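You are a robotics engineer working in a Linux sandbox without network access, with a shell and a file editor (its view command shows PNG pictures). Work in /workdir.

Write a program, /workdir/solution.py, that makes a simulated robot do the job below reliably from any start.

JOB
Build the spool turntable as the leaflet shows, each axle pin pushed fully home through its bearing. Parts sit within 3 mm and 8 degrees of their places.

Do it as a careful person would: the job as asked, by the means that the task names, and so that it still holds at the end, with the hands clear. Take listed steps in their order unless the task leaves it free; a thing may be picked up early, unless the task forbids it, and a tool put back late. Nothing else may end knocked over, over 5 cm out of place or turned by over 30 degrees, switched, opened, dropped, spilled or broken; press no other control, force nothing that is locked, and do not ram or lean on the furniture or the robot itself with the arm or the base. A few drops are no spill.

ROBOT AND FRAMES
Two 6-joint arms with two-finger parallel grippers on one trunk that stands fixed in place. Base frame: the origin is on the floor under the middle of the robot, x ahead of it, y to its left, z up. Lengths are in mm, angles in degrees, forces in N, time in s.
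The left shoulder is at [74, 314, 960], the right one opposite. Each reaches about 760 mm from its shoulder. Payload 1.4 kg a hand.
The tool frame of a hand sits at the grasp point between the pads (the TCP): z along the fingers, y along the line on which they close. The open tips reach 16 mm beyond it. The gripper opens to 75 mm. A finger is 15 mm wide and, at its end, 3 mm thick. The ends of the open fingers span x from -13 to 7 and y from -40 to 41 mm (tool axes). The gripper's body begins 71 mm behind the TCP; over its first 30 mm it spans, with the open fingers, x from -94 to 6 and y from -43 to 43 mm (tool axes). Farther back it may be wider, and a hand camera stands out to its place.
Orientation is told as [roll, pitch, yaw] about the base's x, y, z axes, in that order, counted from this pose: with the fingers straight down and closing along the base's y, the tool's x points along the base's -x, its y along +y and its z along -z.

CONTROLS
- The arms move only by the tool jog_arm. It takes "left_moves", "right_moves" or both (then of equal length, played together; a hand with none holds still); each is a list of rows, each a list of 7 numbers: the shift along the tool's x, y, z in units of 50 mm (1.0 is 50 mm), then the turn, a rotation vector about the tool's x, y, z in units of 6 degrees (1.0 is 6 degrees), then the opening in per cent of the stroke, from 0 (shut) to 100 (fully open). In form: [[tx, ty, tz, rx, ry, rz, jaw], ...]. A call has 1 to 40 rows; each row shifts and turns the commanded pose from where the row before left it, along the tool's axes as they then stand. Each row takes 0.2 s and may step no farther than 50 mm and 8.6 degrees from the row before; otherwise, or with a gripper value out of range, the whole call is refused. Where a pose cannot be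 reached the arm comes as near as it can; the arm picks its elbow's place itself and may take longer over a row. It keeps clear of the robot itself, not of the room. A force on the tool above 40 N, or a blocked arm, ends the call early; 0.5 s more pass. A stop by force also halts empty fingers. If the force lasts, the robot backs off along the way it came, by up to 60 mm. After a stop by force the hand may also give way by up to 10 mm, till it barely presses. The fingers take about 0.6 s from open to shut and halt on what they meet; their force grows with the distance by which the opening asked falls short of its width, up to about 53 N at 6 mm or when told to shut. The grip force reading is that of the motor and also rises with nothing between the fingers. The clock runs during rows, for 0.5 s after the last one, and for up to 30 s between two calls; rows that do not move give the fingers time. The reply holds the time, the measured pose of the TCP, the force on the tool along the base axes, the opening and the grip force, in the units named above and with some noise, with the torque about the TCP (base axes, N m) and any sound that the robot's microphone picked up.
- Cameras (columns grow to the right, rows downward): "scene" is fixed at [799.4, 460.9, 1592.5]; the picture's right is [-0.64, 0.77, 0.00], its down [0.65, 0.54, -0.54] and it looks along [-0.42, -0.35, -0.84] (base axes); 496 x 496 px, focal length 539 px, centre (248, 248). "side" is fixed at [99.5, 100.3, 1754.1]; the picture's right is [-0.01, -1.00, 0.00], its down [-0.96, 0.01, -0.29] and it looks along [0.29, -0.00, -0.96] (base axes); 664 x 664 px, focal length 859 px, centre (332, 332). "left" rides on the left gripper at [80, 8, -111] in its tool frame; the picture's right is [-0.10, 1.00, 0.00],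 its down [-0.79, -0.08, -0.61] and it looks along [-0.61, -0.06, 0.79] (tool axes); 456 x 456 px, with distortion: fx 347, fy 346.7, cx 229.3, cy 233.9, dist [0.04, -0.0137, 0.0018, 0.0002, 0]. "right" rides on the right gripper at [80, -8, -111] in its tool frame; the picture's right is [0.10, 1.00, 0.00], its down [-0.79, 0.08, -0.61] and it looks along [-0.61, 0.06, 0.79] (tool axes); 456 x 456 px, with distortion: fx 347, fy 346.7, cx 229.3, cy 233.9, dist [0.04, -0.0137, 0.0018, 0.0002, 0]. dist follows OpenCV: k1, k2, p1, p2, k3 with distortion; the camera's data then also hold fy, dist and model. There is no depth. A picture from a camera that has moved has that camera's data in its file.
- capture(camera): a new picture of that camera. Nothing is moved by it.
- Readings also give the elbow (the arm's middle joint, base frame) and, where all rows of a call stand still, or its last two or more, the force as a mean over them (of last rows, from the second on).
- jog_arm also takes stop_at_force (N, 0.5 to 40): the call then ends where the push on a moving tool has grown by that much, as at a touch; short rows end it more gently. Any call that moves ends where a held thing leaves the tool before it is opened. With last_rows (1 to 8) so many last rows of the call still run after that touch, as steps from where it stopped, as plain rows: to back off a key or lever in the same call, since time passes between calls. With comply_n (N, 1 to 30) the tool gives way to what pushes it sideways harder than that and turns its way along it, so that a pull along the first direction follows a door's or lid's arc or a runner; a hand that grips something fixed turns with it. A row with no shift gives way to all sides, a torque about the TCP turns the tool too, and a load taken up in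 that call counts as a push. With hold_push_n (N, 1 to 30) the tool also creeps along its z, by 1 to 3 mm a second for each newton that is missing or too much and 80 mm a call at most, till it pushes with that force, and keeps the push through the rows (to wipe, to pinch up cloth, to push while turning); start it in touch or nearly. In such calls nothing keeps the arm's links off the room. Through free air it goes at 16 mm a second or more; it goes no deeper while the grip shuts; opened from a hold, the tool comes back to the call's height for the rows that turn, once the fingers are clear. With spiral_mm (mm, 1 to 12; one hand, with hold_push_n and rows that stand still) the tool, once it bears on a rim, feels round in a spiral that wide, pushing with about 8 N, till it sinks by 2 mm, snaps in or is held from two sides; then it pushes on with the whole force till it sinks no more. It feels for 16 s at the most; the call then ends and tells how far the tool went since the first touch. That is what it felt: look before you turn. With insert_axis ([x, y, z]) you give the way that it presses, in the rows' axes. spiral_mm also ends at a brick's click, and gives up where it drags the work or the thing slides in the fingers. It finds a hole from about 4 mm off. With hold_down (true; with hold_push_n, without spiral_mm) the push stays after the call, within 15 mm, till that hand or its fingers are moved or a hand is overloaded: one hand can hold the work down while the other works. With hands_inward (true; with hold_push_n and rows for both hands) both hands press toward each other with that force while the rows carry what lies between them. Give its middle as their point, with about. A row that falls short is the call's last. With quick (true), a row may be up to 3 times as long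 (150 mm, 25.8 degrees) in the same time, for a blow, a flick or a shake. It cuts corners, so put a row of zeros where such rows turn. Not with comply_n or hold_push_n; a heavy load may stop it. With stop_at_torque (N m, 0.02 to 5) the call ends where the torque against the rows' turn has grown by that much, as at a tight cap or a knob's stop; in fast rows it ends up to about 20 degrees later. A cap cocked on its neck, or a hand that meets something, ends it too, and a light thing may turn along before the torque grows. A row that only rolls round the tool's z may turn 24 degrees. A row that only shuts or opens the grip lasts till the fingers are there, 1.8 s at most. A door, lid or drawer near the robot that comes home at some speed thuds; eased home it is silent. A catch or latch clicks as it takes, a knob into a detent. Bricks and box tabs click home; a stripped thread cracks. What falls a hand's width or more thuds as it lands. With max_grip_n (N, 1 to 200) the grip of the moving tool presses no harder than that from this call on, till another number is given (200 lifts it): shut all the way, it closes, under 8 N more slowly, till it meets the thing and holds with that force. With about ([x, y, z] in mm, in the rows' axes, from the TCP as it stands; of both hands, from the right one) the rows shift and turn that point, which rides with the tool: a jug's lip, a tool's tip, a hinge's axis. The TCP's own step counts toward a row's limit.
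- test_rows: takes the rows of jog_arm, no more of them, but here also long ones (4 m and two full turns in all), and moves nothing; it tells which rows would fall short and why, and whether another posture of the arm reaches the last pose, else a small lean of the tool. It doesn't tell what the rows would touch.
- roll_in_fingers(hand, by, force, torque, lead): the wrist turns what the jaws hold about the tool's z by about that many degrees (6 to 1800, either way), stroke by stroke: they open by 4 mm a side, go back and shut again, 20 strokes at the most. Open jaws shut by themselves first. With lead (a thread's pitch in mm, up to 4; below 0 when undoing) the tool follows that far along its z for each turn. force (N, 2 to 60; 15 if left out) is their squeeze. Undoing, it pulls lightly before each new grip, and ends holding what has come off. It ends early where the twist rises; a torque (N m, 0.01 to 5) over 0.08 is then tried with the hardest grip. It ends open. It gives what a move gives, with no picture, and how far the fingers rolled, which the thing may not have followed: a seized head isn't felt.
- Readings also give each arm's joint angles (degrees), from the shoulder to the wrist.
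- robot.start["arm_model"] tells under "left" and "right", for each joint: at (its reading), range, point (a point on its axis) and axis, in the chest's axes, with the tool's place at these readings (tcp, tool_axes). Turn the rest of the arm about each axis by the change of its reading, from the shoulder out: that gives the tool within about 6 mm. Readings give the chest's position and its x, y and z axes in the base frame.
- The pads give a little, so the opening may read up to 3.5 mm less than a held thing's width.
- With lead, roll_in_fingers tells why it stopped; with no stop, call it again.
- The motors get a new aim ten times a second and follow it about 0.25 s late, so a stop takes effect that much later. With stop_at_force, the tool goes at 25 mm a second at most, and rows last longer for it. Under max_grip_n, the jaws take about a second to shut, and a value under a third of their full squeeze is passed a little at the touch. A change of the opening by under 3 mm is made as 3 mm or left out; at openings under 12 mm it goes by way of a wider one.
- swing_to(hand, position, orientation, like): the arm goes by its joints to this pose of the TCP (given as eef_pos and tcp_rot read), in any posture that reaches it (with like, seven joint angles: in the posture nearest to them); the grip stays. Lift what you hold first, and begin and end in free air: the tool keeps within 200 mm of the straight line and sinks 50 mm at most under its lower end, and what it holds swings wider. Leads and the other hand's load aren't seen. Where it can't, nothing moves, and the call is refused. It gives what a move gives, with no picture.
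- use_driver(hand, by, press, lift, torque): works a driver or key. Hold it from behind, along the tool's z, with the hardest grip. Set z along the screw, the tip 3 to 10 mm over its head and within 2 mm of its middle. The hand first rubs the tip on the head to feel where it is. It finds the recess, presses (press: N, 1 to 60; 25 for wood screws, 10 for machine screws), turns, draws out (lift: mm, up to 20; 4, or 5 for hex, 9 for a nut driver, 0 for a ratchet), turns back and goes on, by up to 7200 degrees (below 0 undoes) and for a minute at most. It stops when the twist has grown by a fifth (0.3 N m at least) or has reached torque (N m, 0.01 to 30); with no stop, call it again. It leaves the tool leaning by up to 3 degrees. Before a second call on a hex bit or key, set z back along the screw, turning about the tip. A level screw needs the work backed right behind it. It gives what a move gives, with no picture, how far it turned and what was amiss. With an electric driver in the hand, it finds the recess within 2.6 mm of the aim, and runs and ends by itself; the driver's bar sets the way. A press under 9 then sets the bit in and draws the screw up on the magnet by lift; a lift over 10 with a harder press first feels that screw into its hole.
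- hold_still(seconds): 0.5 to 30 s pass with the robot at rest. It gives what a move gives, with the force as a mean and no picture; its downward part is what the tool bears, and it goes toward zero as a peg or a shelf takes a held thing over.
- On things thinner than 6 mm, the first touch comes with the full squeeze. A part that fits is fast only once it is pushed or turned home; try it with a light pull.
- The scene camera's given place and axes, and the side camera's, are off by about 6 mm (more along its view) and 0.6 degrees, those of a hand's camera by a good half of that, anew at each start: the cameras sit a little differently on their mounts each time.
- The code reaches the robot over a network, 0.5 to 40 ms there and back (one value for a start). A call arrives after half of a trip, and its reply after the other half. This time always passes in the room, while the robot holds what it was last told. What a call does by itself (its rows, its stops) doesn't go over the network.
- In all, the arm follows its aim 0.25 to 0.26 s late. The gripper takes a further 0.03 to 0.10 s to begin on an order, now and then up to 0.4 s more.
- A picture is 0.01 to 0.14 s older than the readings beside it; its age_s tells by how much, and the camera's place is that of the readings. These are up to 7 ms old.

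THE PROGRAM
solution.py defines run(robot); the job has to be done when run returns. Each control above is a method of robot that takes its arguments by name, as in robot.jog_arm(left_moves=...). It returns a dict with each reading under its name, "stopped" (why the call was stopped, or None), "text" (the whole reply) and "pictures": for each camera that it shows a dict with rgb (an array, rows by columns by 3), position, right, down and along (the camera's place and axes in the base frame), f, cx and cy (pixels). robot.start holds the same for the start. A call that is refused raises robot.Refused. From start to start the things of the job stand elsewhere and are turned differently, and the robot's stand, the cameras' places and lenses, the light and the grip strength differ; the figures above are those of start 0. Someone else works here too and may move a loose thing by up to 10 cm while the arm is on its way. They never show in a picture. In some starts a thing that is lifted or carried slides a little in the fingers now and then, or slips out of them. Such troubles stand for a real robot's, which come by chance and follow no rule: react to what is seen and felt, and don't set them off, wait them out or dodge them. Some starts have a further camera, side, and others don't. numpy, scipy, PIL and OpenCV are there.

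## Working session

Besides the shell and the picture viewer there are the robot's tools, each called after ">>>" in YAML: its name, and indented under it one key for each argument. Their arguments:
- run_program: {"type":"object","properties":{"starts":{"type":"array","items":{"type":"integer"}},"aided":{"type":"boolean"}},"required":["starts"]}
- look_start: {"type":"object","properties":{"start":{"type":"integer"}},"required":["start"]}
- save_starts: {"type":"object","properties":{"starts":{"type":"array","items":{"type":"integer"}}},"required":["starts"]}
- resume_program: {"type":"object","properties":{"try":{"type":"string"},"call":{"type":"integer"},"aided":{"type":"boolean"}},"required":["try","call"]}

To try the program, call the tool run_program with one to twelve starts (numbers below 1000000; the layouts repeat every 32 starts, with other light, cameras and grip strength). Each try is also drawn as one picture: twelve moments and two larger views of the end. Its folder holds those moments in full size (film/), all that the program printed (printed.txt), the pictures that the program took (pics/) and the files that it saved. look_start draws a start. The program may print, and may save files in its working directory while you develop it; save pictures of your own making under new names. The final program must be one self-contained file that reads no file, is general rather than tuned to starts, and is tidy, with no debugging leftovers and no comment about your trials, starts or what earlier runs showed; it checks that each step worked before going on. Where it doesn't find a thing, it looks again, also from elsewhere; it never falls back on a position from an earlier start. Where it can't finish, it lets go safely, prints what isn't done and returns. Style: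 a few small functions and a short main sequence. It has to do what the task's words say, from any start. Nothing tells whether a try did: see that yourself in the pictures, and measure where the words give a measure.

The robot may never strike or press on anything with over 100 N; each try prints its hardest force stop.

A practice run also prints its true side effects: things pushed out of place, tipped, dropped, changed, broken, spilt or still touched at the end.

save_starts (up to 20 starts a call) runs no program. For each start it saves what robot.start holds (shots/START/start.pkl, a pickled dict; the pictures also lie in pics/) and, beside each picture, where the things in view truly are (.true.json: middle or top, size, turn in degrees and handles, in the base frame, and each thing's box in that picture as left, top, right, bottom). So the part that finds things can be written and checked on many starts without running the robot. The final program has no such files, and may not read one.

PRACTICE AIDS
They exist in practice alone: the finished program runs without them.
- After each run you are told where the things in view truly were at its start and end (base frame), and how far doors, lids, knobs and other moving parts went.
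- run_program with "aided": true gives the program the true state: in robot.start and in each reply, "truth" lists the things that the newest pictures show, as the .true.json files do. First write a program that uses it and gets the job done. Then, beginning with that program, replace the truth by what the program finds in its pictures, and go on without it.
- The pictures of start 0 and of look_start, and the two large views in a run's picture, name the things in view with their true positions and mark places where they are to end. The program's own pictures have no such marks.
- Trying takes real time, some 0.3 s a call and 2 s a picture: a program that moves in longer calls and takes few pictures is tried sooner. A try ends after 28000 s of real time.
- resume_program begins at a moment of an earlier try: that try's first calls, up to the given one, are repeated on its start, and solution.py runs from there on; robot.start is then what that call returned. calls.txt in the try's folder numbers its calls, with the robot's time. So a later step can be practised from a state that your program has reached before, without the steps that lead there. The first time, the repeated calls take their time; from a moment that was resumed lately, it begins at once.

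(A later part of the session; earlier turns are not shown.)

```bash
mkdir -p /workdir/dev; cd /workdir; cat > dev/lib0.py <<'E'
import numpy as np, cv2, pickle
from scipy.spatial.transform import Rotation as Rot
R0=np.diag([-1.,1.,-1.])
def rpy2R(r): return Rot.from_euler('xyz',r,degrees=True).as_matrix()@R0
def R2rpy(R): return Rot.from_matrix(R@R0).as_euler('xyz',degrees=True)
LOG=[]
class Bot:
    def __init__(s,robot):
        s.r=robot; s.last=robot.start; s.jaw={'left':100,'right':100}; s.truth=robot.start.get('truth')
    def pose(s,h): return np.array(s.last[h+'_eef_pos'],float), rpy2R(s.last[h+'_tcp_rot'])
    def note(s,tag,rep):
        s.last=rep
        LOG.append((tag,{k:v for k,v in rep.items()}))
        return rep
    def rows(s,h,p0,Ra,p1,Rb,step=30,rstep=8,jaw=None):
        rv=Rot.from_matrix(Ra.T@Rb).as_rotvec()
        n=int(max(1,np.ceil(np.linalg.norm(p1-p0)/step),np.ceil(np.degrees(np.linalg.norm(rv))/rstep)))
        out=[];R=Ra
        for i in range(n):
            out.append([*(R.T@(p1-p0)/n/50),*(np.degrees(rv)/n/6),s.jaw[h] if jaw is None else jaw])
            R=R@Rot.from_rotvec(rv/n).as_matrix()
        return [[float(x) for x in r] for r in out]
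    def go(s,h,p,R,step=30,**k):
        p0,Ra=s.pose(h); p=np.array(p,float)
        rows=s.rows(h,p0,Ra,p,R,step)
        while rows:
            rep=s.note('go',s.r.jog_arm(**{h+'_moves':rows[:40]},**k)); rows=rows[40:]
        p1,R1=s.pose(h)
        print(h,'go',p.round(1),R2rpy(R).round(1),'err',(p1-p).round(1),np.degrees(Rot.from_matrix(R1@R.T).as_rotvec()).round(1),rep['stopped'],rep[h+'_wrist_force'],'t',rep['clock'],list(rep['pictures']))
        return rep
    def cap(s,c):
        return s.note('cap',s.r.capture(camera=c))
def thing(tr,n):
    if isinstance(tr,dict): tr=tr['things']
    return [t for t in tr if t['name']==n]
E
cat > dev/e1.py <<'E'
def run(robot):
    b=Bot(robot)
    print(robot.start.keys()); print(robot.start['truth'])
    tr=robot.start['truth']
    base=np.array(thing(tr,'teal turntable base')[0]['centre']); 
    plat=np.array(thing(tr,'orange spool platter')[0]['centre'])
    pins=[np.array(t['centre']) for t in thing(tr,'yellow axle pin')]
    bs=[np.array(t['centre']) for t in thing(tr,'skate bearing')]
    for i in range(3):
        rep=b.note('z',robot.jog_arm(left_moves=[[0,0,0,0,0,0,100]])); print(rep['text'], rep.keys())
    b.go('right',[300,-300,960],rpy2R([0,0,0]))
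    b.go('left',[450,330,950],rpy2R([0,-25,0])); rep=b.cap('left'); print(rep['text'], rep['truth'])
    b.go('left',[520,330,900],rpy2R([0,-30,0])); b.cap('left')
    b.go('left',[520,180,900],rpy2R([0,-30,0])); b.cap('left')
    b.go('left',[440,250,900],rpy2R([0,0,0]))
    b.go('left',bs[1]+[0,0,40],rpy2R([0,0,0])); b.cap('left')
    b.go('left',bs[1]+[0,0,40],rpy2R([0,0,-50])); b.cap('left')
    b.go('left',bs[3]+[0,0,40],rpy2R([0,0,-50])); b.cap('left')
    b.go('left',pins[1]+[0,0,40],rpy2R([0,0,16])); b.cap('left')
    b.go('left',pins[1]+[0,0,40],rpy2R([0,0,-60])); b.cap('left')
    b.go('left',base+[0,0,60],rpy2R([0,0,-60])); b.cap('left')
    b.go('left',base+[0,0,45],rpy2R([0,0,-30])); b.cap('left')
    b.go('left',base+[0,0,45],rpy2R([0,0,0])); b.cap('left')
    b.go('left',base+[0,0,100],rpy2R([0,0,0])); b.cap('left')
    b.go('left',[300,400,950],rpy2R([0,0,0]))
    b.go('right',plat+[0,0,100],rpy2R([0,0,0])); b.cap('right')
    b.go('right',plat+[0,0,45],rpy2R([0,0,0])); b.cap('right')
    b.go('right',plat+[0,0,100],rpy2R([0,0,0]))
    pickle.dump(LOG,open('log.pkl','wb'))
E
cat dev/lib0.py dev/e1.py > solution.py
```

```text
(no output)
```

>>> run_program:
  starts: [0]
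  aided: true

```text
start 0: the program crashed; ended at 7 s after 6 calls; force stops 0; side effects: none; picture: runs/004_start0/film.png
truly, at the start (base frame, mm): teal turntable base middle [433.0, 41.0, 748.0], turned 139.0 degrees; skate bearing middle [495.0, 321.0, 750.0], turned -142.0 degrees; yellow axle pin middle [364.0, 288.0, 745.0], turned -74.0 degrees; skate bearing middle [498.0, 275.0, 750.0], turned -143.0 degrees; yellow axle pin middle [377.0, 243.0, 745.0], turned -74.0 degrees; skate bearing middle [501.0, 229.0, 750.0], turned -143.0 degrees; yellow axle pin middle [389.0, 199.0, 745.0], turned -74.0 degrees; skate bearing middle [503.0, 186.0, 751.0], turned -87.0 degrees; orange spool platter middle [535.0, -220.0, 746.0], turned 80.0 degrees; pin board middle [376.0, 243.0, 736.0], turned -74.0 degrees; red scrap tray middle [510.0, 570.0, 741.0], turned -90.0 degrees; knurled collar middle [400.0, 750.0, 736.0], turned -90.0 degrees; blue silicone sock middle [470.0, 700.0, 744.0], turned -90.0 degrees; bearing stand middle [499.0, 253.0, 741.0], turned -87.0 degrees
truly, at the end (base frame, mm): teal turntable base middle [433.0, 41.0, 748.0], turned 139.0 degrees; skate bearing middle [495.0, 321.0, 750.0], turned -142.0 degrees; yellow axle pin middle [364.0, 288.0, 745.0], turned -74.0 degrees; skate bearing middle [498.0, 275.0, 750.0], turned -143.0 degrees; yellow axle pin middle [377.0, 243.0, 745.0], turned -74.0 degrees; skate bearing middle [501.0, 229.0, 750.0], turned -143.0 degrees; yellow axle pin middle [389.0, 199.0, 745.0], turned -74.0 degrees; skate bearing middle [503.0, 186.0, 751.0], turned -87.0 degrees; orange spool platter middle [535.0, -220.0, 746.0], turned 80.0 degrees; bearing stand middle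 [499.0, 253.0, 741.0], turned -87.0 degrees; pin board middle [376.0, 243.0, 736.0], turned -74.0 degrees; turntable leaflet middle [729.0, 235.0, 863.0], turned -90.0 degrees; red scrap tray middle [510.0, 570.0, 741.0], turned -90.0 degrees
.0, 'tilt': 0, 'foot_top_z': [730.0, 767.0]}, {'name': 'skate bearing', 'centre': [495.0, 321.0, 750.0], 'size': [22.0, 22.0, 7.0], 'yaw': -142.0, 'tilt': 90, 'foot_top_z': [739.0, 761.0]}, {'name': 'yellow axle pin', 'centre': [364.0, 288.0, 745.0], 'size': [14.0, 14.0, 35.0], 'yaw': -74.0, 'tilt': 90, 'foot_top_z': [738.0, 752.0]}, {'name': 'skate bearing', 'centre': [498.0, 275.0, 750.0], 'size': [22.0, 22.0, 7.0], 'yaw': -143.0, 'tilt': 90, 'foot_top_z': [739.0, 761.0]}, {'name': 'yellow axle pin', 'centre': [377.0, 243.0, 745.0], 'size': [14.0, 14.0, 35.0], 'yaw': -74.0, 'tilt': 90, 'foot_top_z': [738.0, 752.0]}, {'name': 'skate bearing', 'centre': [501.0, 229.0, 750.0], 'size': [22.0, 22.0, 7.0], 'yaw': -143.0, 'tilt': 90, 'foot_top_z': [739.0, 761.0]}, {'name': 'yellow axle pin', 'centre': [389.0, 199.0, 745.0], 'size': [14.0, 14.0, 35.0], 'yaw': -74.0, 'tilt': 90, 'foot_top_z': [738.0, 752.0]}, {'name': 'skate bearing', 'centre': [503.0, 186.0, 751.0], 'size': [22.0, 22.0, 7.0], 'yaw': -87.0, 'tilt': 0, 'foot_top_z': [748.0, 755.0]}, {'name': 'orange spool platter', 'centre': [535.0, -220.0, 746.0], 'size': [140.0, 140.0, 33.0], 'yaw': 80.0, 'tilt': 0, 'foot_top_z': [730.0, 763.0]}, {'name': 'bearing stand', 'centre': [499.0, 253.0, 741.0], 'size': [180.0, 50.0, 23.0], 'yaw': -87.0, 'tilt': 0, 'foot_top_z': [730.0, 753.0]}, {'name': 'pin board', 'centre': [376.0, 243.0, 736.0], 'size': [140.0, 56.0, 11.0], 'yaw': -74.0, 'tilt': 0, 'foot_top_z': [730.0, 741.0]}, {'name': 'turntable leaflet', 'centre': [729.0, 235.0, 863.0],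 'size': [420.0, 193.0, 265.0], 'yaw': -90.0, 'tilt': 0, 'foot_top_z': [730.0, 995.0]}, {'name': 'red scrap tray', 'centre': [510.0, 570.0, 741.0], 'size': [100.0, 80.0, 22.0], 'yaw': -90.0, 'tilt': 0, 'foot_top_z': [730.0, 752.0]}]
Traceback (most recent call last):
  File "solution.py", line 48, in run
    b.go('left',[520,330,900],rpy2R([0,-30,0])); b.cap('left')
    ~~~~^^^^^^^^^^^^^^^^^^^^^^^^^^^^^^^^^^^^^^^
  File "solution.py", line 24, in go
    p0,Ra=s.pose(h); p=np.array(p,float)
          ~~~~~~^^^
  File "solution.py", line 10, in pose
    def pose(s,h): return np.array(s.last[h+'_eef_pos'],float), rpy2R(s.last[h+'_tcp_rot'])
                                   ~~~~~~^^^^^^^^^^^^^^
KeyError: 'left_eef_pos'
```

```bash
cd /workdir; ls -R runs/004_start0; cut -c1-400 runs/004_start0/printed.txt | grep -v joint | head -90; cat runs/004_start0/calls.txt
```

```text
runs/004_start0:
calls.txt
film
film.png
pics
printed.txt
solution.py

runs/004_start0/film:
00_0s.png
01_0s.png
02_0s.png
03_7s.png
04_7s.png
05_7s.png
06_7s.png
07_7s.png
08_7s.png
09_7s.png
10_7s.png
11_7s.png

runs/004_start0/pics:
000_left.json
000_left.png
000_right.json
000_right.png
000_scene.json
000_scene.png
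000_side.json
000_side.png
007_left.json
007_left.png
[{'name': 'teal turntable base', 'centre': [433.0, 41.0, 748.0], 'size': [120.0, 120.0, 37.0], 'yaw': 139.0, 'tilt': 0, 'foot_top_z': [730.0, 767.0]}, {'name': 'skate bearing', 'centre': [495.0, 321.0, 750.0], 'size': [22.0, 22.0, 7.0], 'yaw': -142.0, 'tilt': 90, 'foot_top_z': [739.0, 761.0]}, {'name': 'yellow axle pin', 'centre': [364.0, 288.0, 745.0], 'size': [14.0, 14.0, 35.0], 'yaw': -74.0, 't
clock: 0.7
left_eef_pos: [220.7, 504.7, 989.5]
left_tcp_rot: [0.6, 0.2, 0.6]
left_wrist_force: [0.2, -0.3, 0.8]
left_mean force: [0.24, -0.19, -0.2]
left_moment: [-0.01, 0.0, -0.01]
left_gripper_width: 74.9
left_gripper_force: 0.1
left_elbow: [85.9, 326.0, 1222.9]
right_eef_pos: [268.6, -38.0, 944.7]
right_tcp_rot: [0.0, -0.3, 1.1]
right_wrist_force: [0.2, -0.6, 0.0]
right_mean force: [-0.14, 0.22, -0.12]
right_moment: [0.04, 0.01, -0.01]
right_gripper_width: 74.9
right_gripper_force: 0.0
right_elbow: [137.9, -219.0, 1207.0]
chest position: [-0.0, -0.0, 960.0]
clock: 1.4
left_eef_pos: [220.7, 504.7, 989.5]
left_tcp_rot: [0.6, 0.2, 0.6]
left_wrist_force: [-0.6, -0.3, -0.7]
left_mean force: [0.16, 0.5, 0.08]
left_moment: [-0.02, 0.0, 0.01]
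left_gripper_width: 74.9
left_gripper_force: 0.0
left_elbow: [85.9, 326.0, 1222.9]
right_eef_pos: [268.6, -38.0, 944.7]
right_tcp_rot: [0.0, -0.3, 1.1]
right_wrist_force: [-0.8, -0.1, -0.5]
right_mean force: [-0.05, 0.09, -0.19]
right_moment: [-0.02, 0.03, 0.0]
right_gripper_width: 74.9
right_gripper_force: 0.1
right_elbow: [137.9, -219.0, 1207.0]
chest position: [-0.0, -0.0, 960.0]
clock: 2.1
left_eef_pos: [220.7, 504.7, 989.5]
left_tcp_rot: [0.6, 0.2, 0.6]
left_wrist_force: [0.1, 0.6, 0.3]
left_mean force: [-0.18, -0.23, -0.04]
left_moment: [0.02, -0.02, 0.01]
left_gripper_width: 74.9
left_gripper_force: 0.1
left_elbow: [85.9, 326.0, 1222.9]
right_eef_pos: [268.6, -38.0, 944.7]
right_tcp_rot: [0.0, -0.3, 1.1]
right_wrist_force: [0.9, 0.2, 0.6]
right_mean force: [0.45, -0.01, -0.25]
right_moment: [-0.01, 0.0, -0.02]
right_gripper_width: 74.9
right_gripper_force: 0.0
right_elbow: [137.9, -219.0, 1207.0]
chest position: [-0.0, -0.0, 960.0]
right go [ 300. -300.  960.] [0. 0. 0.] err [ 1.8 -0.5 -3.1] [-0.7  0.  -1.5] None [0.8, -0.5, -0.2] t 4.5 []
left go [450. 330. 950.] [  0. -25.   0.] err [-9.4 -0.6 -0.8] [-0.3  1.6 -1.3] None [-1.8, -0.4, -0.3] t 7.0 []
taken [{'name': 'teal turntable base', 'centre': [433.0, 41.0, 748.0], 'size': [120.0, 120.0, 37.0], 'yaw': 139.0, 'tilt': 0, 'foot_top_z': [730.0, 767.0]}, {'name': 'skate bearing', 'centre': [495.0, 321.0, 750.0], 'size': [22.0, 22.0, 7.0], 'yaw': -142.0, 'tilt': 90, 'foot_top_z': [739.0, 761.0]}, {'name': 'yellow axle pin', 'centre': [364.0, 288.0, 745.0], 'size': [14.0, 14.0, 35.0], 'yaw': -74
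Traceback (most recent call last):
  File "solution.py", line 48, in run
    b.go('left',[520,330,900],rpy2R([0,-30,0])); b.cap('left')
    ~~~~^^^^^^^^^^^^^^^^^^^^^^^^^^^^^^^^^^^^^^^
  File "solution.py", line 24, in go
    p0,Ra=s.pose(h); p=np.array(p,float)
          ~~~~~~^^^
  File "solution.py", line 10, in pose
    def pose(s,h): return np.array(s.last[h+'_eef_pos'],float), rpy2R(s.last[h+'_tcp_rot'])
                                   ~~~~~~^^^^^^^^^^^^^^
KeyError: 'left_eef_pos'
1 0.7 s jog_arm
2 1.4 s jog_arm
3 2.1 s jog_arm
4 4.5 s jog_arm
5 7.0 s jog_arm
6 7.0 s capture
```

```bash
cd /workdir; python3 - <<'E'
s=open('dev/lib0.py').read()
s=s.replace("        s.last=rep\n","        if 'left_eef_pos' in rep: s.last=rep\n")
open('dev/lib0.py','w').write(s)
s=open('dev/e1.py').read()
s=s.replace("    print(robot.start.keys()); print(robot.start['truth'])\n","")
s=s.replace("""    for i in range(3):
        rep=b.note('z',robot.jog_arm(left_moves=[[0,0,0,0,0,0,100]])); print(rep['text'], rep.keys())
""","")
s=s.replace("; print(rep['text'], rep['truth'])","""; print(rep.keys())
    for i in range(3):
        rep=b.note('z',robot.jog_arm(left_moves=[[0,0,0,0,0,0,100]])); print(rep['left_eef_pos'],rep['left_tcp_rot'])
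    print(rep.keys())""")
open('dev/e1.py','w').write(s)
E
cat dev/lib0.py dev/e1.py > solution.py
```

```text
(no output)
```

>>> run_program:
  starts: [0]
  aided: true

```text
start 0: the program ran to its end; ended at 36 s after 35 calls; force stops 0; side effects: none; picture: runs/005_start0/film.png
truly, at the start (base frame, mm): teal turntable base middle [433.0, 41.0, 748.0], turned 139.0 degrees; skate bearing middle [495.0, 321.0, 750.0], turned -142.0 degrees; yellow axle pin middle [364.0, 288.0, 745.0], turned -74.0 degrees; skate bearing middle [498.0, 275.0, 750.0], turned -143.0 degrees; yellow axle pin middle [377.0, 243.0, 745.0], turned -74.0 degrees; skate bearing middle [501.0, 229.0, 750.0], turned -143.0 degrees; yellow axle pin middle [389.0, 199.0, 745.0], turned -74.0 degrees; skate bearing middle [503.0, 186.0, 751.0], turned -87.0 degrees; orange spool platter middle [535.0, -220.0, 746.0], turned 80.0 degrees; pin board middle [376.0, 243.0, 736.0], turned -74.0 degrees; red scrap tray middle [510.0, 570.0, 741.0], turned -90.0 degrees; knurled collar middle [400.0, 750.0, 736.0], turned -90.0 degrees; blue silicone sock middle [470.0, 700.0, 744.0], turned -90.0 degrees; bearing stand middle [499.0, 253.0, 741.0], turned -87.0 degrees
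truly, at the end (base frame, mm): teal turntable base middle [433.0, 41.0, 748.0], turned 139.0 degrees; skate bearing middle [495.0, 321.0, 750.0], turned -142.0 degrees; yellow axle pin middle [364.0, 288.0, 745.0], turned -74.0 degrees; skate bearing middle [498.0, 275.0, 750.0], turned -143.0 degrees; yellow axle pin middle [377.0, 243.0, 745.0], turned -74.0 degrees; skate bearing middle [501.0, 229.0, 750.0], turned -143.0 degrees; yellow axle pin middle [389.0, 199.0, 745.0], turned -74.0 degrees; skate bearing middle [503.0, 186.0, 751.0], turned -87.0 degrees; orange spool platter middle [535.0, -220.0, 746.0], turned 80.0 degrees; winder leaflet middle [731.0, -190.0, 863.0], turned 90.0 degrees; pin board middle [376.0, 243.0, 736.0], turned -74.0 degrees; bearing stand middle [499.0, 253.0, 741.0], turned -87.0 degrees; red scrap tray middle [510.0, 570.0, 741.0], turned -90.0 degrees; orange crank gear middle [910.0, -180.0, 752.0], turned 90.0 degrees
.3] [-0.4  1.6 -1. ] None [-1.8, -1.0, -0.7] t 4.8 []
dict_keys(['stopped', 'text', 'taken', 'truth', 'pictures'])
[442.0, 329.1, 950.2] [-0.5, -23.8, -0.1]
[442.1, 329.1, 950.2] [-0.5, -23.8, -0.1]
[442.1, 329.1, 950.3] [-0.5, -23.9, -0.1]
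dict_keys(['stopped', 'text', 'clock', 'left_eef_pos', 'left_tcp_rot', 'left_wrist_force', 'left_mean force', 'left_moment', 'left_gripper_width', 'left_gripper_force', 'left_joint angles', 'left_elbow', 'right_eef_pos', 'right_tcp_rot', 'right_wrist_force', 'right_mean force', 'right_moment', 'right_gripper_width', 'right_gripper_force', 'right_joint angles', 'right_elbow', "left joints allow a turn about the tool's z of", 'chest position', 'chest axes', 'truth', 'pictures'])
left go [520. 330. 900.] [  0. -30.   0.] err [-1.5  1.9  1.4] [ 0.3  0.5 -0.1] None [-1.7, 0.3, -1.2] t 8.3 []
left go [520. 180. 900.] [  0. -30.   0.] err [11.1 -2.2  4.7] [-0.3 -2.4 -1.1] None [-2.8, -1.3, -0.8] t 10.0 []
left go [440. 250. 900.] [0. 0. 0.] err [ 1.1  0.7 -1.5] [ 0.9 -1.2  2.2] None [-2.6, 1.8, -0.5] t 11.5 []
left go [498. 275. 790.] [0. 0. 0.] err [-12.5  -3.   -0.8] [ 0.2  2.6 -0. ] None [-2.8, -0.9, -1.3] t 13.0 []
left go [498. 275. 790.] [  0.   0. -50.] err [ -1.4   2.9 -14. ] [0.2 1.6 1.7] None [2.9, 0.3, -0.5] t 14.9 []
left go [503. 186. 791.] [  0.   0. -50.] err [ 2.4 -0.8  9.2] [-0.9 -2.5 -3.4] None [-0.3, 0.1, -0.1] t 16.2 []
left go [377. 243. 785.] [ 0.  0. 16.] err [-5.6 -2.6 -0.3] [ 0.2  2.3 -1.3] None [1.3, -0.4, -0.5] t 18.6 []
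left go [377. 243. 785.] [  0.   0. -60.] err [ 1.6  1.4 -1.1] [ 0.  -0.6  4.2] None [1.5, -0.6, 0.1] t 21.2 []
left go [433.  41. 808.] [  0.   0. -60.] err [  2.2 -10.9  12. ] [-2.1 -3.5 -2.7] None [-2.2, 1.6, 0.6] t 23.3 []
left go [433.  41. 793.] [  0.   0. -30.] err [-5.6  5.2  1.3] [ 1.4  1.  -1.4] None [-1.9, 1.5, -0.1] t 24.8 []
left go [433.  41. 793.] [0. 0. 0.] err [ -5.3   5.1 -12.2] [1.7 1.9 0.6] None [0.6, -0.9, -0.8] t 26.2 []
left go [433.  41. 848.] [0. 0. 0.] err [ 2.7 -1.3 -6.4] [-0.3 -0.8  1.3] None [0.0, -0.6, 0.1] t 27.3 []
left go [300. 400. 950.] [0. 0. 0.] err [-2.3  0.7  0. ] [-0.6  1.   1.9] None [-0.2, 1.0, -0.2] t 30.7 []
right go [ 535. -220.  846.] [0. 0. 0.] err [27.9  4.7  6.7] [ 1.  -8.6  0.8] None [-2.2, -0.2, 0.0] t 33.3 []
right go [ 535. -220.  791.] [0. 0. 0.] err [-51.8  -6.  -15.5] [-1.7 11.7  0.3] None [3.6, 0.6, -0.1] t 34.4 []
right go [ 535. -220.  846.] [0. 0. 0.] err [51.3  7.8 41.6] [  2.6 -16.4  -0. ] None [-2.2, -0.4, 0.3] t 35.5 []
```

```bash
cd /workdir; ls runs/005_start0 runs/005_start0/pics; cat > dev/mont.py <<'E'
import sys,cv2,numpy as np
def mont(files,out,cols=3,scale=1.0,crop=None):
    ims=[]
    for f in files:
        m=cv2.imread(f) if isinstance(f,str) else f
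        if crop: m=m[crop[1]:crop[3],crop[0]:crop[2]]
        m=cv2.resize(m,None,fx=scale,fy=scale,interpolation=cv2.INTER_CUBIC)
        if isinstance(f,str): cv2.putText(m,f.split('/')[-1][:-4],(3,14),0,0.5,(255,0,255),1)
        ims.append(m)
    h=max(m.shape[0] for m in ims);w=max(m.shape[1] for m in ims)
    rows=(len(ims)+cols-1)//cols
    W=np.zeros((h*rows,w*cols,3),np.uint8)
    for i,m in enumerate(ims): W[h*(i//cols):h*(i//cols)+m.shape[0],w*(i%cols):w*(i%cols)+m.shape[1]]=m
    cv2.imwrite(out,W)
if __name__=='__main__':
    mont(sys.argv[4:],sys.argv[1],int(sys.argv[2]),float(sys.argv[3]))
E
F=$(ls runs/005_start0/pics/*.png | grep -v 000_); python3 dev/mont.py pics/m1.png 3 1.4 $(echo "$F" | head -3);  python3 dev/mont.py pics/m2.png 3 1.4 $(echo "$F" | tail -n +4 | head -6); python3 dev/mont.py pics/m3.png 3 1.4 $(echo "$F" | tail -n +10)
```

```text
runs/005_start0:
calls.txt
film
film.png
log.pkl
pics
printed.txt
solution.py

runs/005_start0/pics:
000_left.json
000_left.png
000_right.json
000_right.png
000_scene.json
000_scene.png
000_side.json
000_side.png
003_left.json
003_left.png
009_left.json
009_left.png
011_left.json
011_left.png
015_left.json
015_left.png
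017_left.json
017_left.png
019_left.json
019_left.png
022_left.json
022_left.png
024_left.json
024_left.png
026_left.json
026_left.png
029_left.json
029_left.png
031_left.json
031_left.png
033_left.json
033_left.png
037_right.json
037_right.png
039_right.json
039_right.png
```

View /workdir/pics/m1.png

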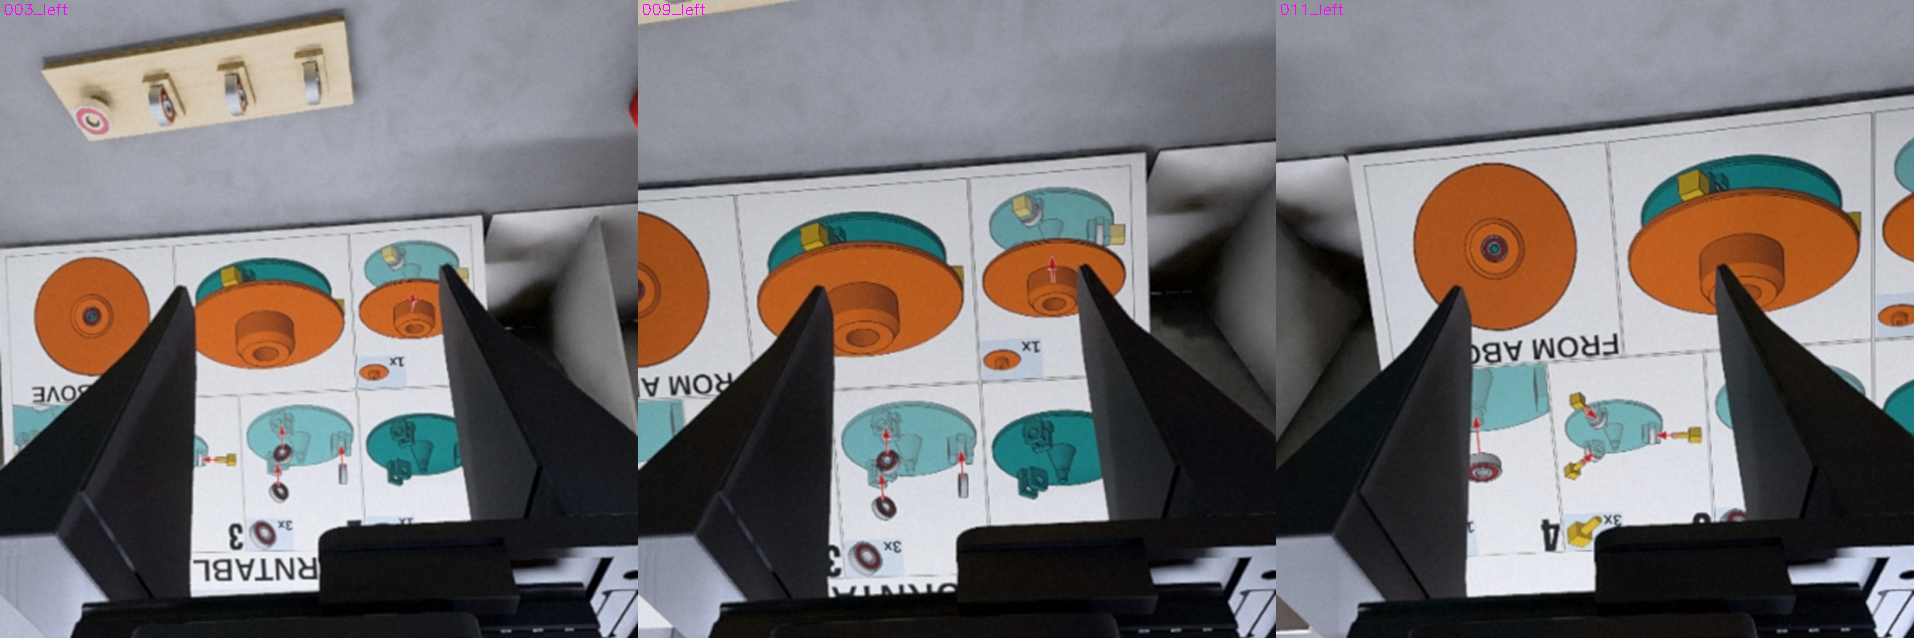

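View /workdir/pics/m2.png

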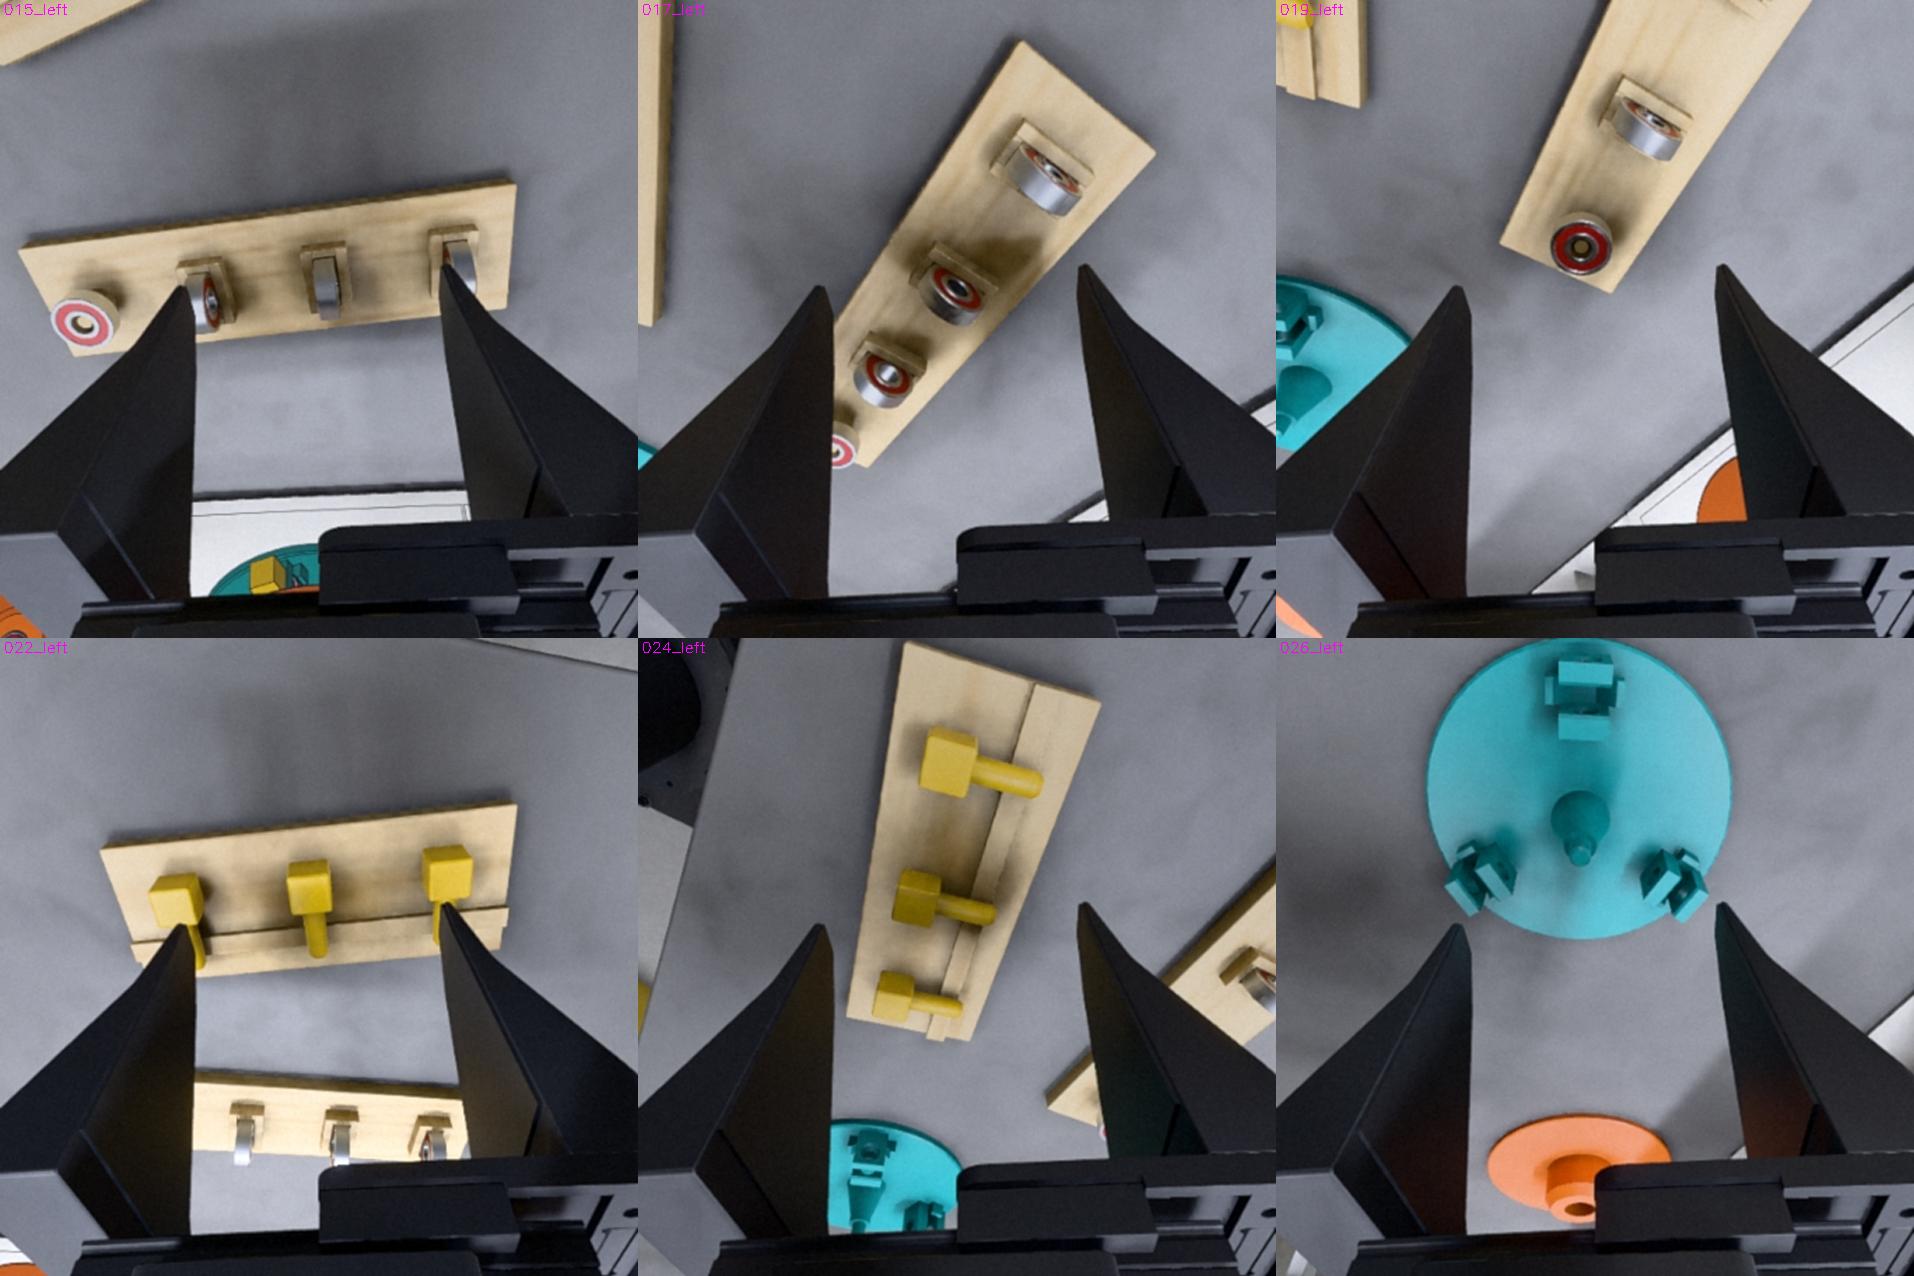

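View /workdir/pics/m3.png

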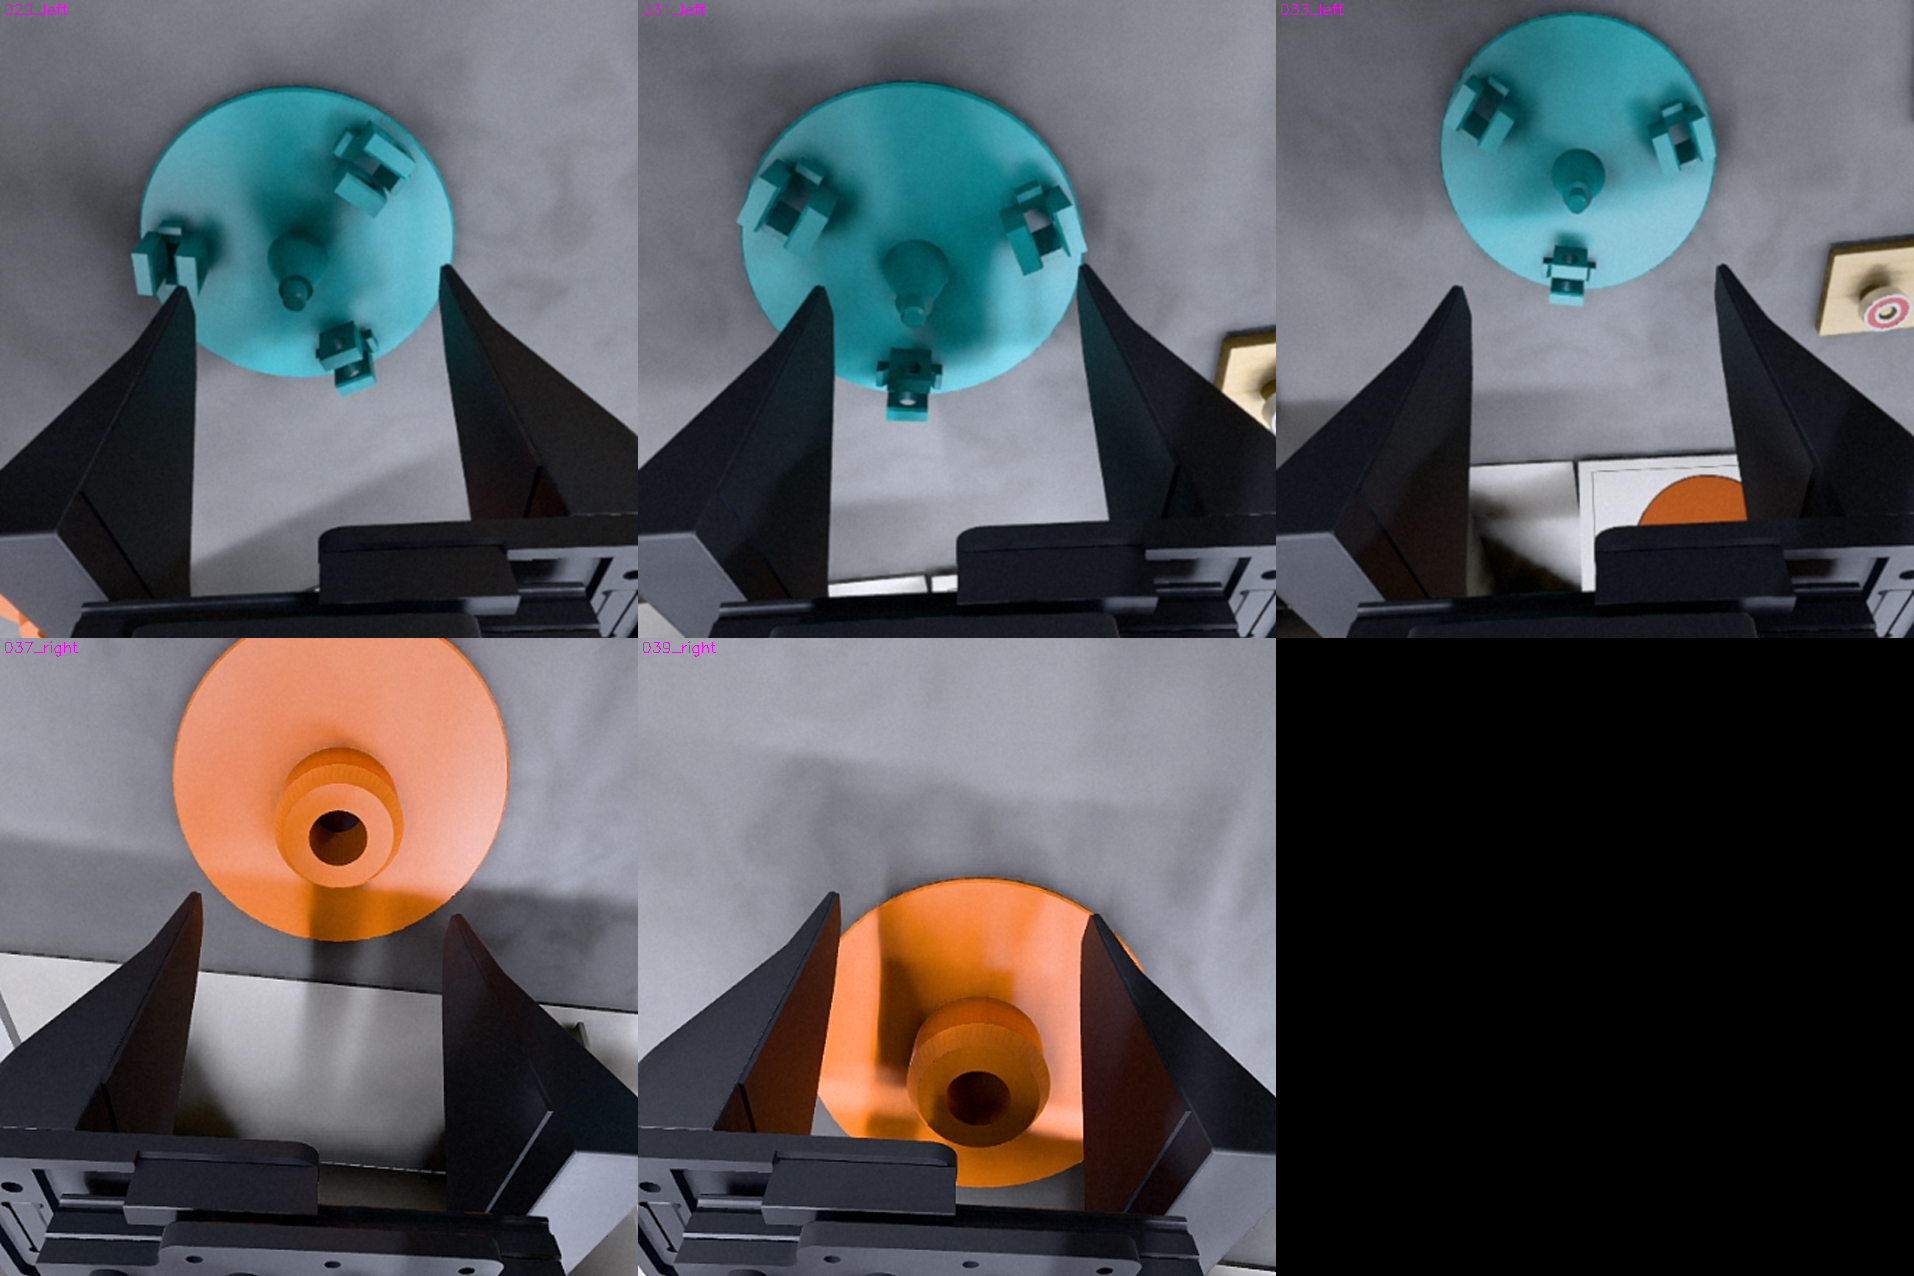

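```bash
cd /workdir; python3 - <<'E'
import pickle
L=pickle.load(open('runs/005_start0/log.pkl','rb'))
for t,r in L:
    if t!='cap':
        print(r['clock'],r['left_eef_pos'],r['left_tcp_rot'],r['left_joint angles'],'|',r['right_eef_pos'],r['right_tcp_rot'],r['right_joint angles'])
print(L[-1][1]['text'])
print(L[-3][1]['text'][-600:])
print(L[-2][1]['text'], L[-2][1]['taken'])
E
```

```text
2.3 [220.7, 504.7, 989.5] [0.6, 0.2, 0.6] [-44.7, 3.6, 0.0, 98.8, 77.4, 90.6, -44.1] | [299.9, -300.4, 956.1] [-0.8, 0.3, -1.8] [0.1, 3.1, 0.0, 106.9, 70.3, 90.8, 1.9]
4.8 [440.1, 329.3, 949.7] [-0.5, -23.4, -0.8] [-5.0, 12.3, 0.0, 98.4, 46.1, 87.2, -5.3] | [299.8, -301.5, 956.3] [-0.6, 0.3, -0.7] [-0.1, 3.1, 0.0, 106.9, 70.4, 90.6, 0.6]
5.6 [442.0, 329.1, 950.2] [-0.5, -23.8, -0.1] [-4.9, 12.3, 0.0, 98.3, 45.7, 87.5, -4.6] | [299.9, -301.5, 956.3] [-0.6, 0.3, -0.7] [0.0, 3.1, 0.0, 106.8, 70.4, 90.6, 0.6]
6.3 [442.1, 329.1, 950.2] [-0.5, -23.8, -0.1] [-4.9, 12.3, 0.0, 98.3, 45.7, 87.5, -4.6] | [299.9, -301.5, 956.4] [-0.6, 0.3, -0.7] [0.0, 3.1, 0.0, 106.8, 70.4, 90.6, 0.6]
7.0 [442.1, 329.1, 950.3] [-0.5, -23.9, -0.1] [-4.9, 12.3, 0.0, 98.3, 45.7, 87.5, -4.6] | [299.9, -301.5, 956.4] [-0.6, 0.3, -0.7] [0.0, 3.1, 0.0, 106.8, 70.4, 90.6, 0.6]
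8.3 [518.5, 331.9, 901.4] [0.3, -29.5, -0.2] [-4.3, 26.1, 0.0, 92.6, 31.9, 88.0, -3.9] | [300.0, -301.5, 956.5] [-0.6, 0.3, -0.7] [-0.1, 3.1, 0.0, 106.8, 70.4, 90.6, 0.6]
10.0 [531.1, 177.8, 904.7] [-0.3, -32.4, -0.9] [16.0, 29.9, 0.0, 86.9, 31.7, 97.7, 12.9] | [300.0, -301.5, 956.6] [-0.6, 0.3, -0.7] [-0.1, 3.1, 0.0, 106.8, 70.4, 90.6, 0.6]
11.5 [441.1, 250.7, 898.5] [0.9, -1.2, 2.2] [6.8, 35.6, 0.0, 76.2, 67.2, 91.1, 9.0] | [300.1, -301.5, 956.6] [-0.6, 0.3, -0.7] [-0.1, 3.1, 0.0, 106.8, 70.4, 90.6, 0.6]
13.0 [485.5, 272.0, 789.2] [0.2, 2.6, 0.0] [3.4, 56.8, 0.0, 64.8, 61.0, 90.0, 3.5] | [300.1, -301.4, 956.7] [-0.6, 0.3, -0.7] [-0.1, 3.1, 0.0, 106.8, 70.4, 90.6, 0.6]
14.9 [496.6, 277.9, 776.0] [-1.1, 1.2, -48.3] [6.7, 56.5, 0.0, 68.3, 56.8, 90.0, -41.6] | [300.2, -301.4, 956.8] [-0.6, 0.2, -0.7] [-0.1, 3.1, 0.0, 106.8, 70.4, 90.6, 0.6]
16.2 [505.4, 185.2, 800.2] [1.4, -2.2, -53.4] [17.6, 56.4, 0.0, 62.1, 58.9, 89.8, -35.7] | [300.2, -301.5, 956.8] [-0.6, 0.2, -0.7] [-0.1, 3.1, 0.0, 106.7, 70.4, 90.6, 0.6]
18.6 [371.4, 240.4, 784.7] [0.8, 2.2, 14.7] [7.8, 34.2, 0.0, 107.6, 40.6, 89.9, 22.5] | [300.3, -301.4, 956.7] [-0.6, 0.2, -0.7] [-0.1, 3.1, 0.0, 106.7, 70.4, 90.6, 0.6]
21.2 [378.6, 244.4, 783.9] [0.5, -0.3, -55.8] [15.1, 31.7, 0.0, 111.6, 36.2, 90.2, -40.8] | [300.4, -301.4, 956.8] [-0.6, 0.2, -0.7] [-0.1, 3.1, 0.0, 106.7, 70.4, 90.6, 0.6]
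23.3 [435.2, 30.1, 820.0] [2.1, -3.5, -62.8] [38.2, 55.4, 0.0, 59.2, 61.3, 90.4, -24.6] | [300.4, -301.4, 956.9] [-0.6, 0.2, -0.7] [-0.1, 3.1, 0.0, 106.7, 70.4, 90.6, 0.6]
24.8 [427.4, 46.2, 794.3] [0.7, 1.6, -31.4] [34.5, 61.1, 0.0, 55.1, 65.4, 90.6, 3.2] | [300.5, -301.4, 957.0] [-0.6, 0.2, -0.6] [-0.1, 3.1, 0.0, 106.7, 70.4, 90.6, 0.6]
26.2 [427.7, 46.1, 780.8] [1.7, 1.9, 0.6] [31.8, 61.1, 0.0, 58.4, 63.0, 90.4, 32.4] | [300.5, -301.4, 957.0] [-0.6, 0.1, -0.6] [-0.1, 3.1, 0.0, 106.7, 70.4, 90.6, 0.6]
27.3 [435.7, 39.7, 841.6] [-0.3, -0.8, 1.3] [31.8, 56.0, 0.0, 53.5, 69.7, 90.2, 33.1] | [300.5, -301.4, 957.1] [-0.6, 0.1, -0.6] [-0.1, 3.1, 0.0, 106.7, 70.4, 90.6, 0.6]
30.7 [297.7, 400.7, 950.0] [-0.6, 1.0, 1.9] [-20.1, 7.5, 0.0, 103.7, 70.0, 89.8, -18.2] | [300.6, -301.4, 957.2] [-0.5, 0.1, -0.6] [-0.1, 3.1, 0.0, 106.6, 70.4, 90.5, 0.6]
33.3 [295.9, 401.4, 950.8] [-0.7, 1.3, 0.9] [-20.2, 7.4, 0.0, 103.6, 70.4, 89.8, -19.3] | [562.9, -215.3, 852.7] [0.9, -8.6, 0.7] [9.0, 71.1, 0.0, 21.0, 79.3, 90.3, 8.1]
34.4 [296.1, 401.4, 950.9] [-0.7, 1.3, 0.8] [-20.1, 7.4, 0.0, 103.6, 70.4, 89.8, -19.3] | [483.2, -226.0, 775.5] [-1.7, 11.7, 0.1] [9.0, 72.4, 0.0, 39.9, 79.4, 89.9, 8.6]
35.5 [296.1, 401.5, 951.0] [-0.7, 1.3, 0.8] [-20.1, 7.4, 0.0, 103.6, 70.4, 89.8, -19.3] | [586.3, -212.2, 887.6] [2.7, -16.4, -0.4] [8.7, 67.6, 0.0, 20.1, 75.7, 89.9, 8.7]
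clock: 35.5
left_eef_pos: [296.1, 401.5, 951.0]
left_tcp_rot: [-0.7, 1.3, 0.8]
left_wrist_force: [-0.7, 0.2, -0.8]
left_moment: [0.04, -0.01, -0.01]
left_gripper_width: 74.9
left_gripper_force: 0.0
left_joint angles: [-20.1, 7.4, 0.0, 103.6, 70.4, 89.8, -19.3]
left_elbow: [111.0, 319.0, 1221.9]
right_eef_pos: [586.3, -212.2, 887.6]
right_tcp_rot: [2.7, -16.4, -0.4]
right_wrist_force: [-2.2, -0.4, 0.3]
right_moment: [0.05, -0.33, 0.03]
right_gripper_width: 74.9
right_gripper_force: 0.1
right_joint angles: [8.7, 67.6, 0.0, 20.1, 75.7, 89.9, 8.7]
right_elbow: [321.0, -260.0, 1061.1]
right joints allow a turn about the tool's z of: [110.0, -130.0]
chest position: [-0.1, -0.0, 960.0]
chest axes: [[1.0, 0.0, 0.0001], [0.0, 1.0, 0.0], [-0.0001, 0.0, 1.0]]
left_gripper_width: 74.9
left_gripper_force: 0.1
left_joint angles: [-20.1, 7.4, 0.0, 103.6, 70.4, 89.8, -19.3]
left_elbow: [111.0, 319.0, 1221.9]
right_eef_pos: [483.2, -226.0, 775.5]
right_tcp_rot: [-1.7, 11.7, 0.1]
right_wrist_force: [3.6, 0.6, -0.1]
right_moment: [-0.02, 0.04, 0.01]
right_gripper_width: 74.9
right_gripper_force: 0.0
right_joint angles: [9.0, 72.4, 0.0, 39.9, 79.4, 89.9, 8.6]
right_elbow: [328.0, -257.9, 1040.0]
right joints allow a turn about the tool's z of: [110.0, -130.0]
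chest position: [-0.0, -0.0, 960.0]
chest axes: [[1.0, 0.0, 0.0], [0.0, 1.0, 0.0], [0.0, 0.0, 1.0]]
taken 
```

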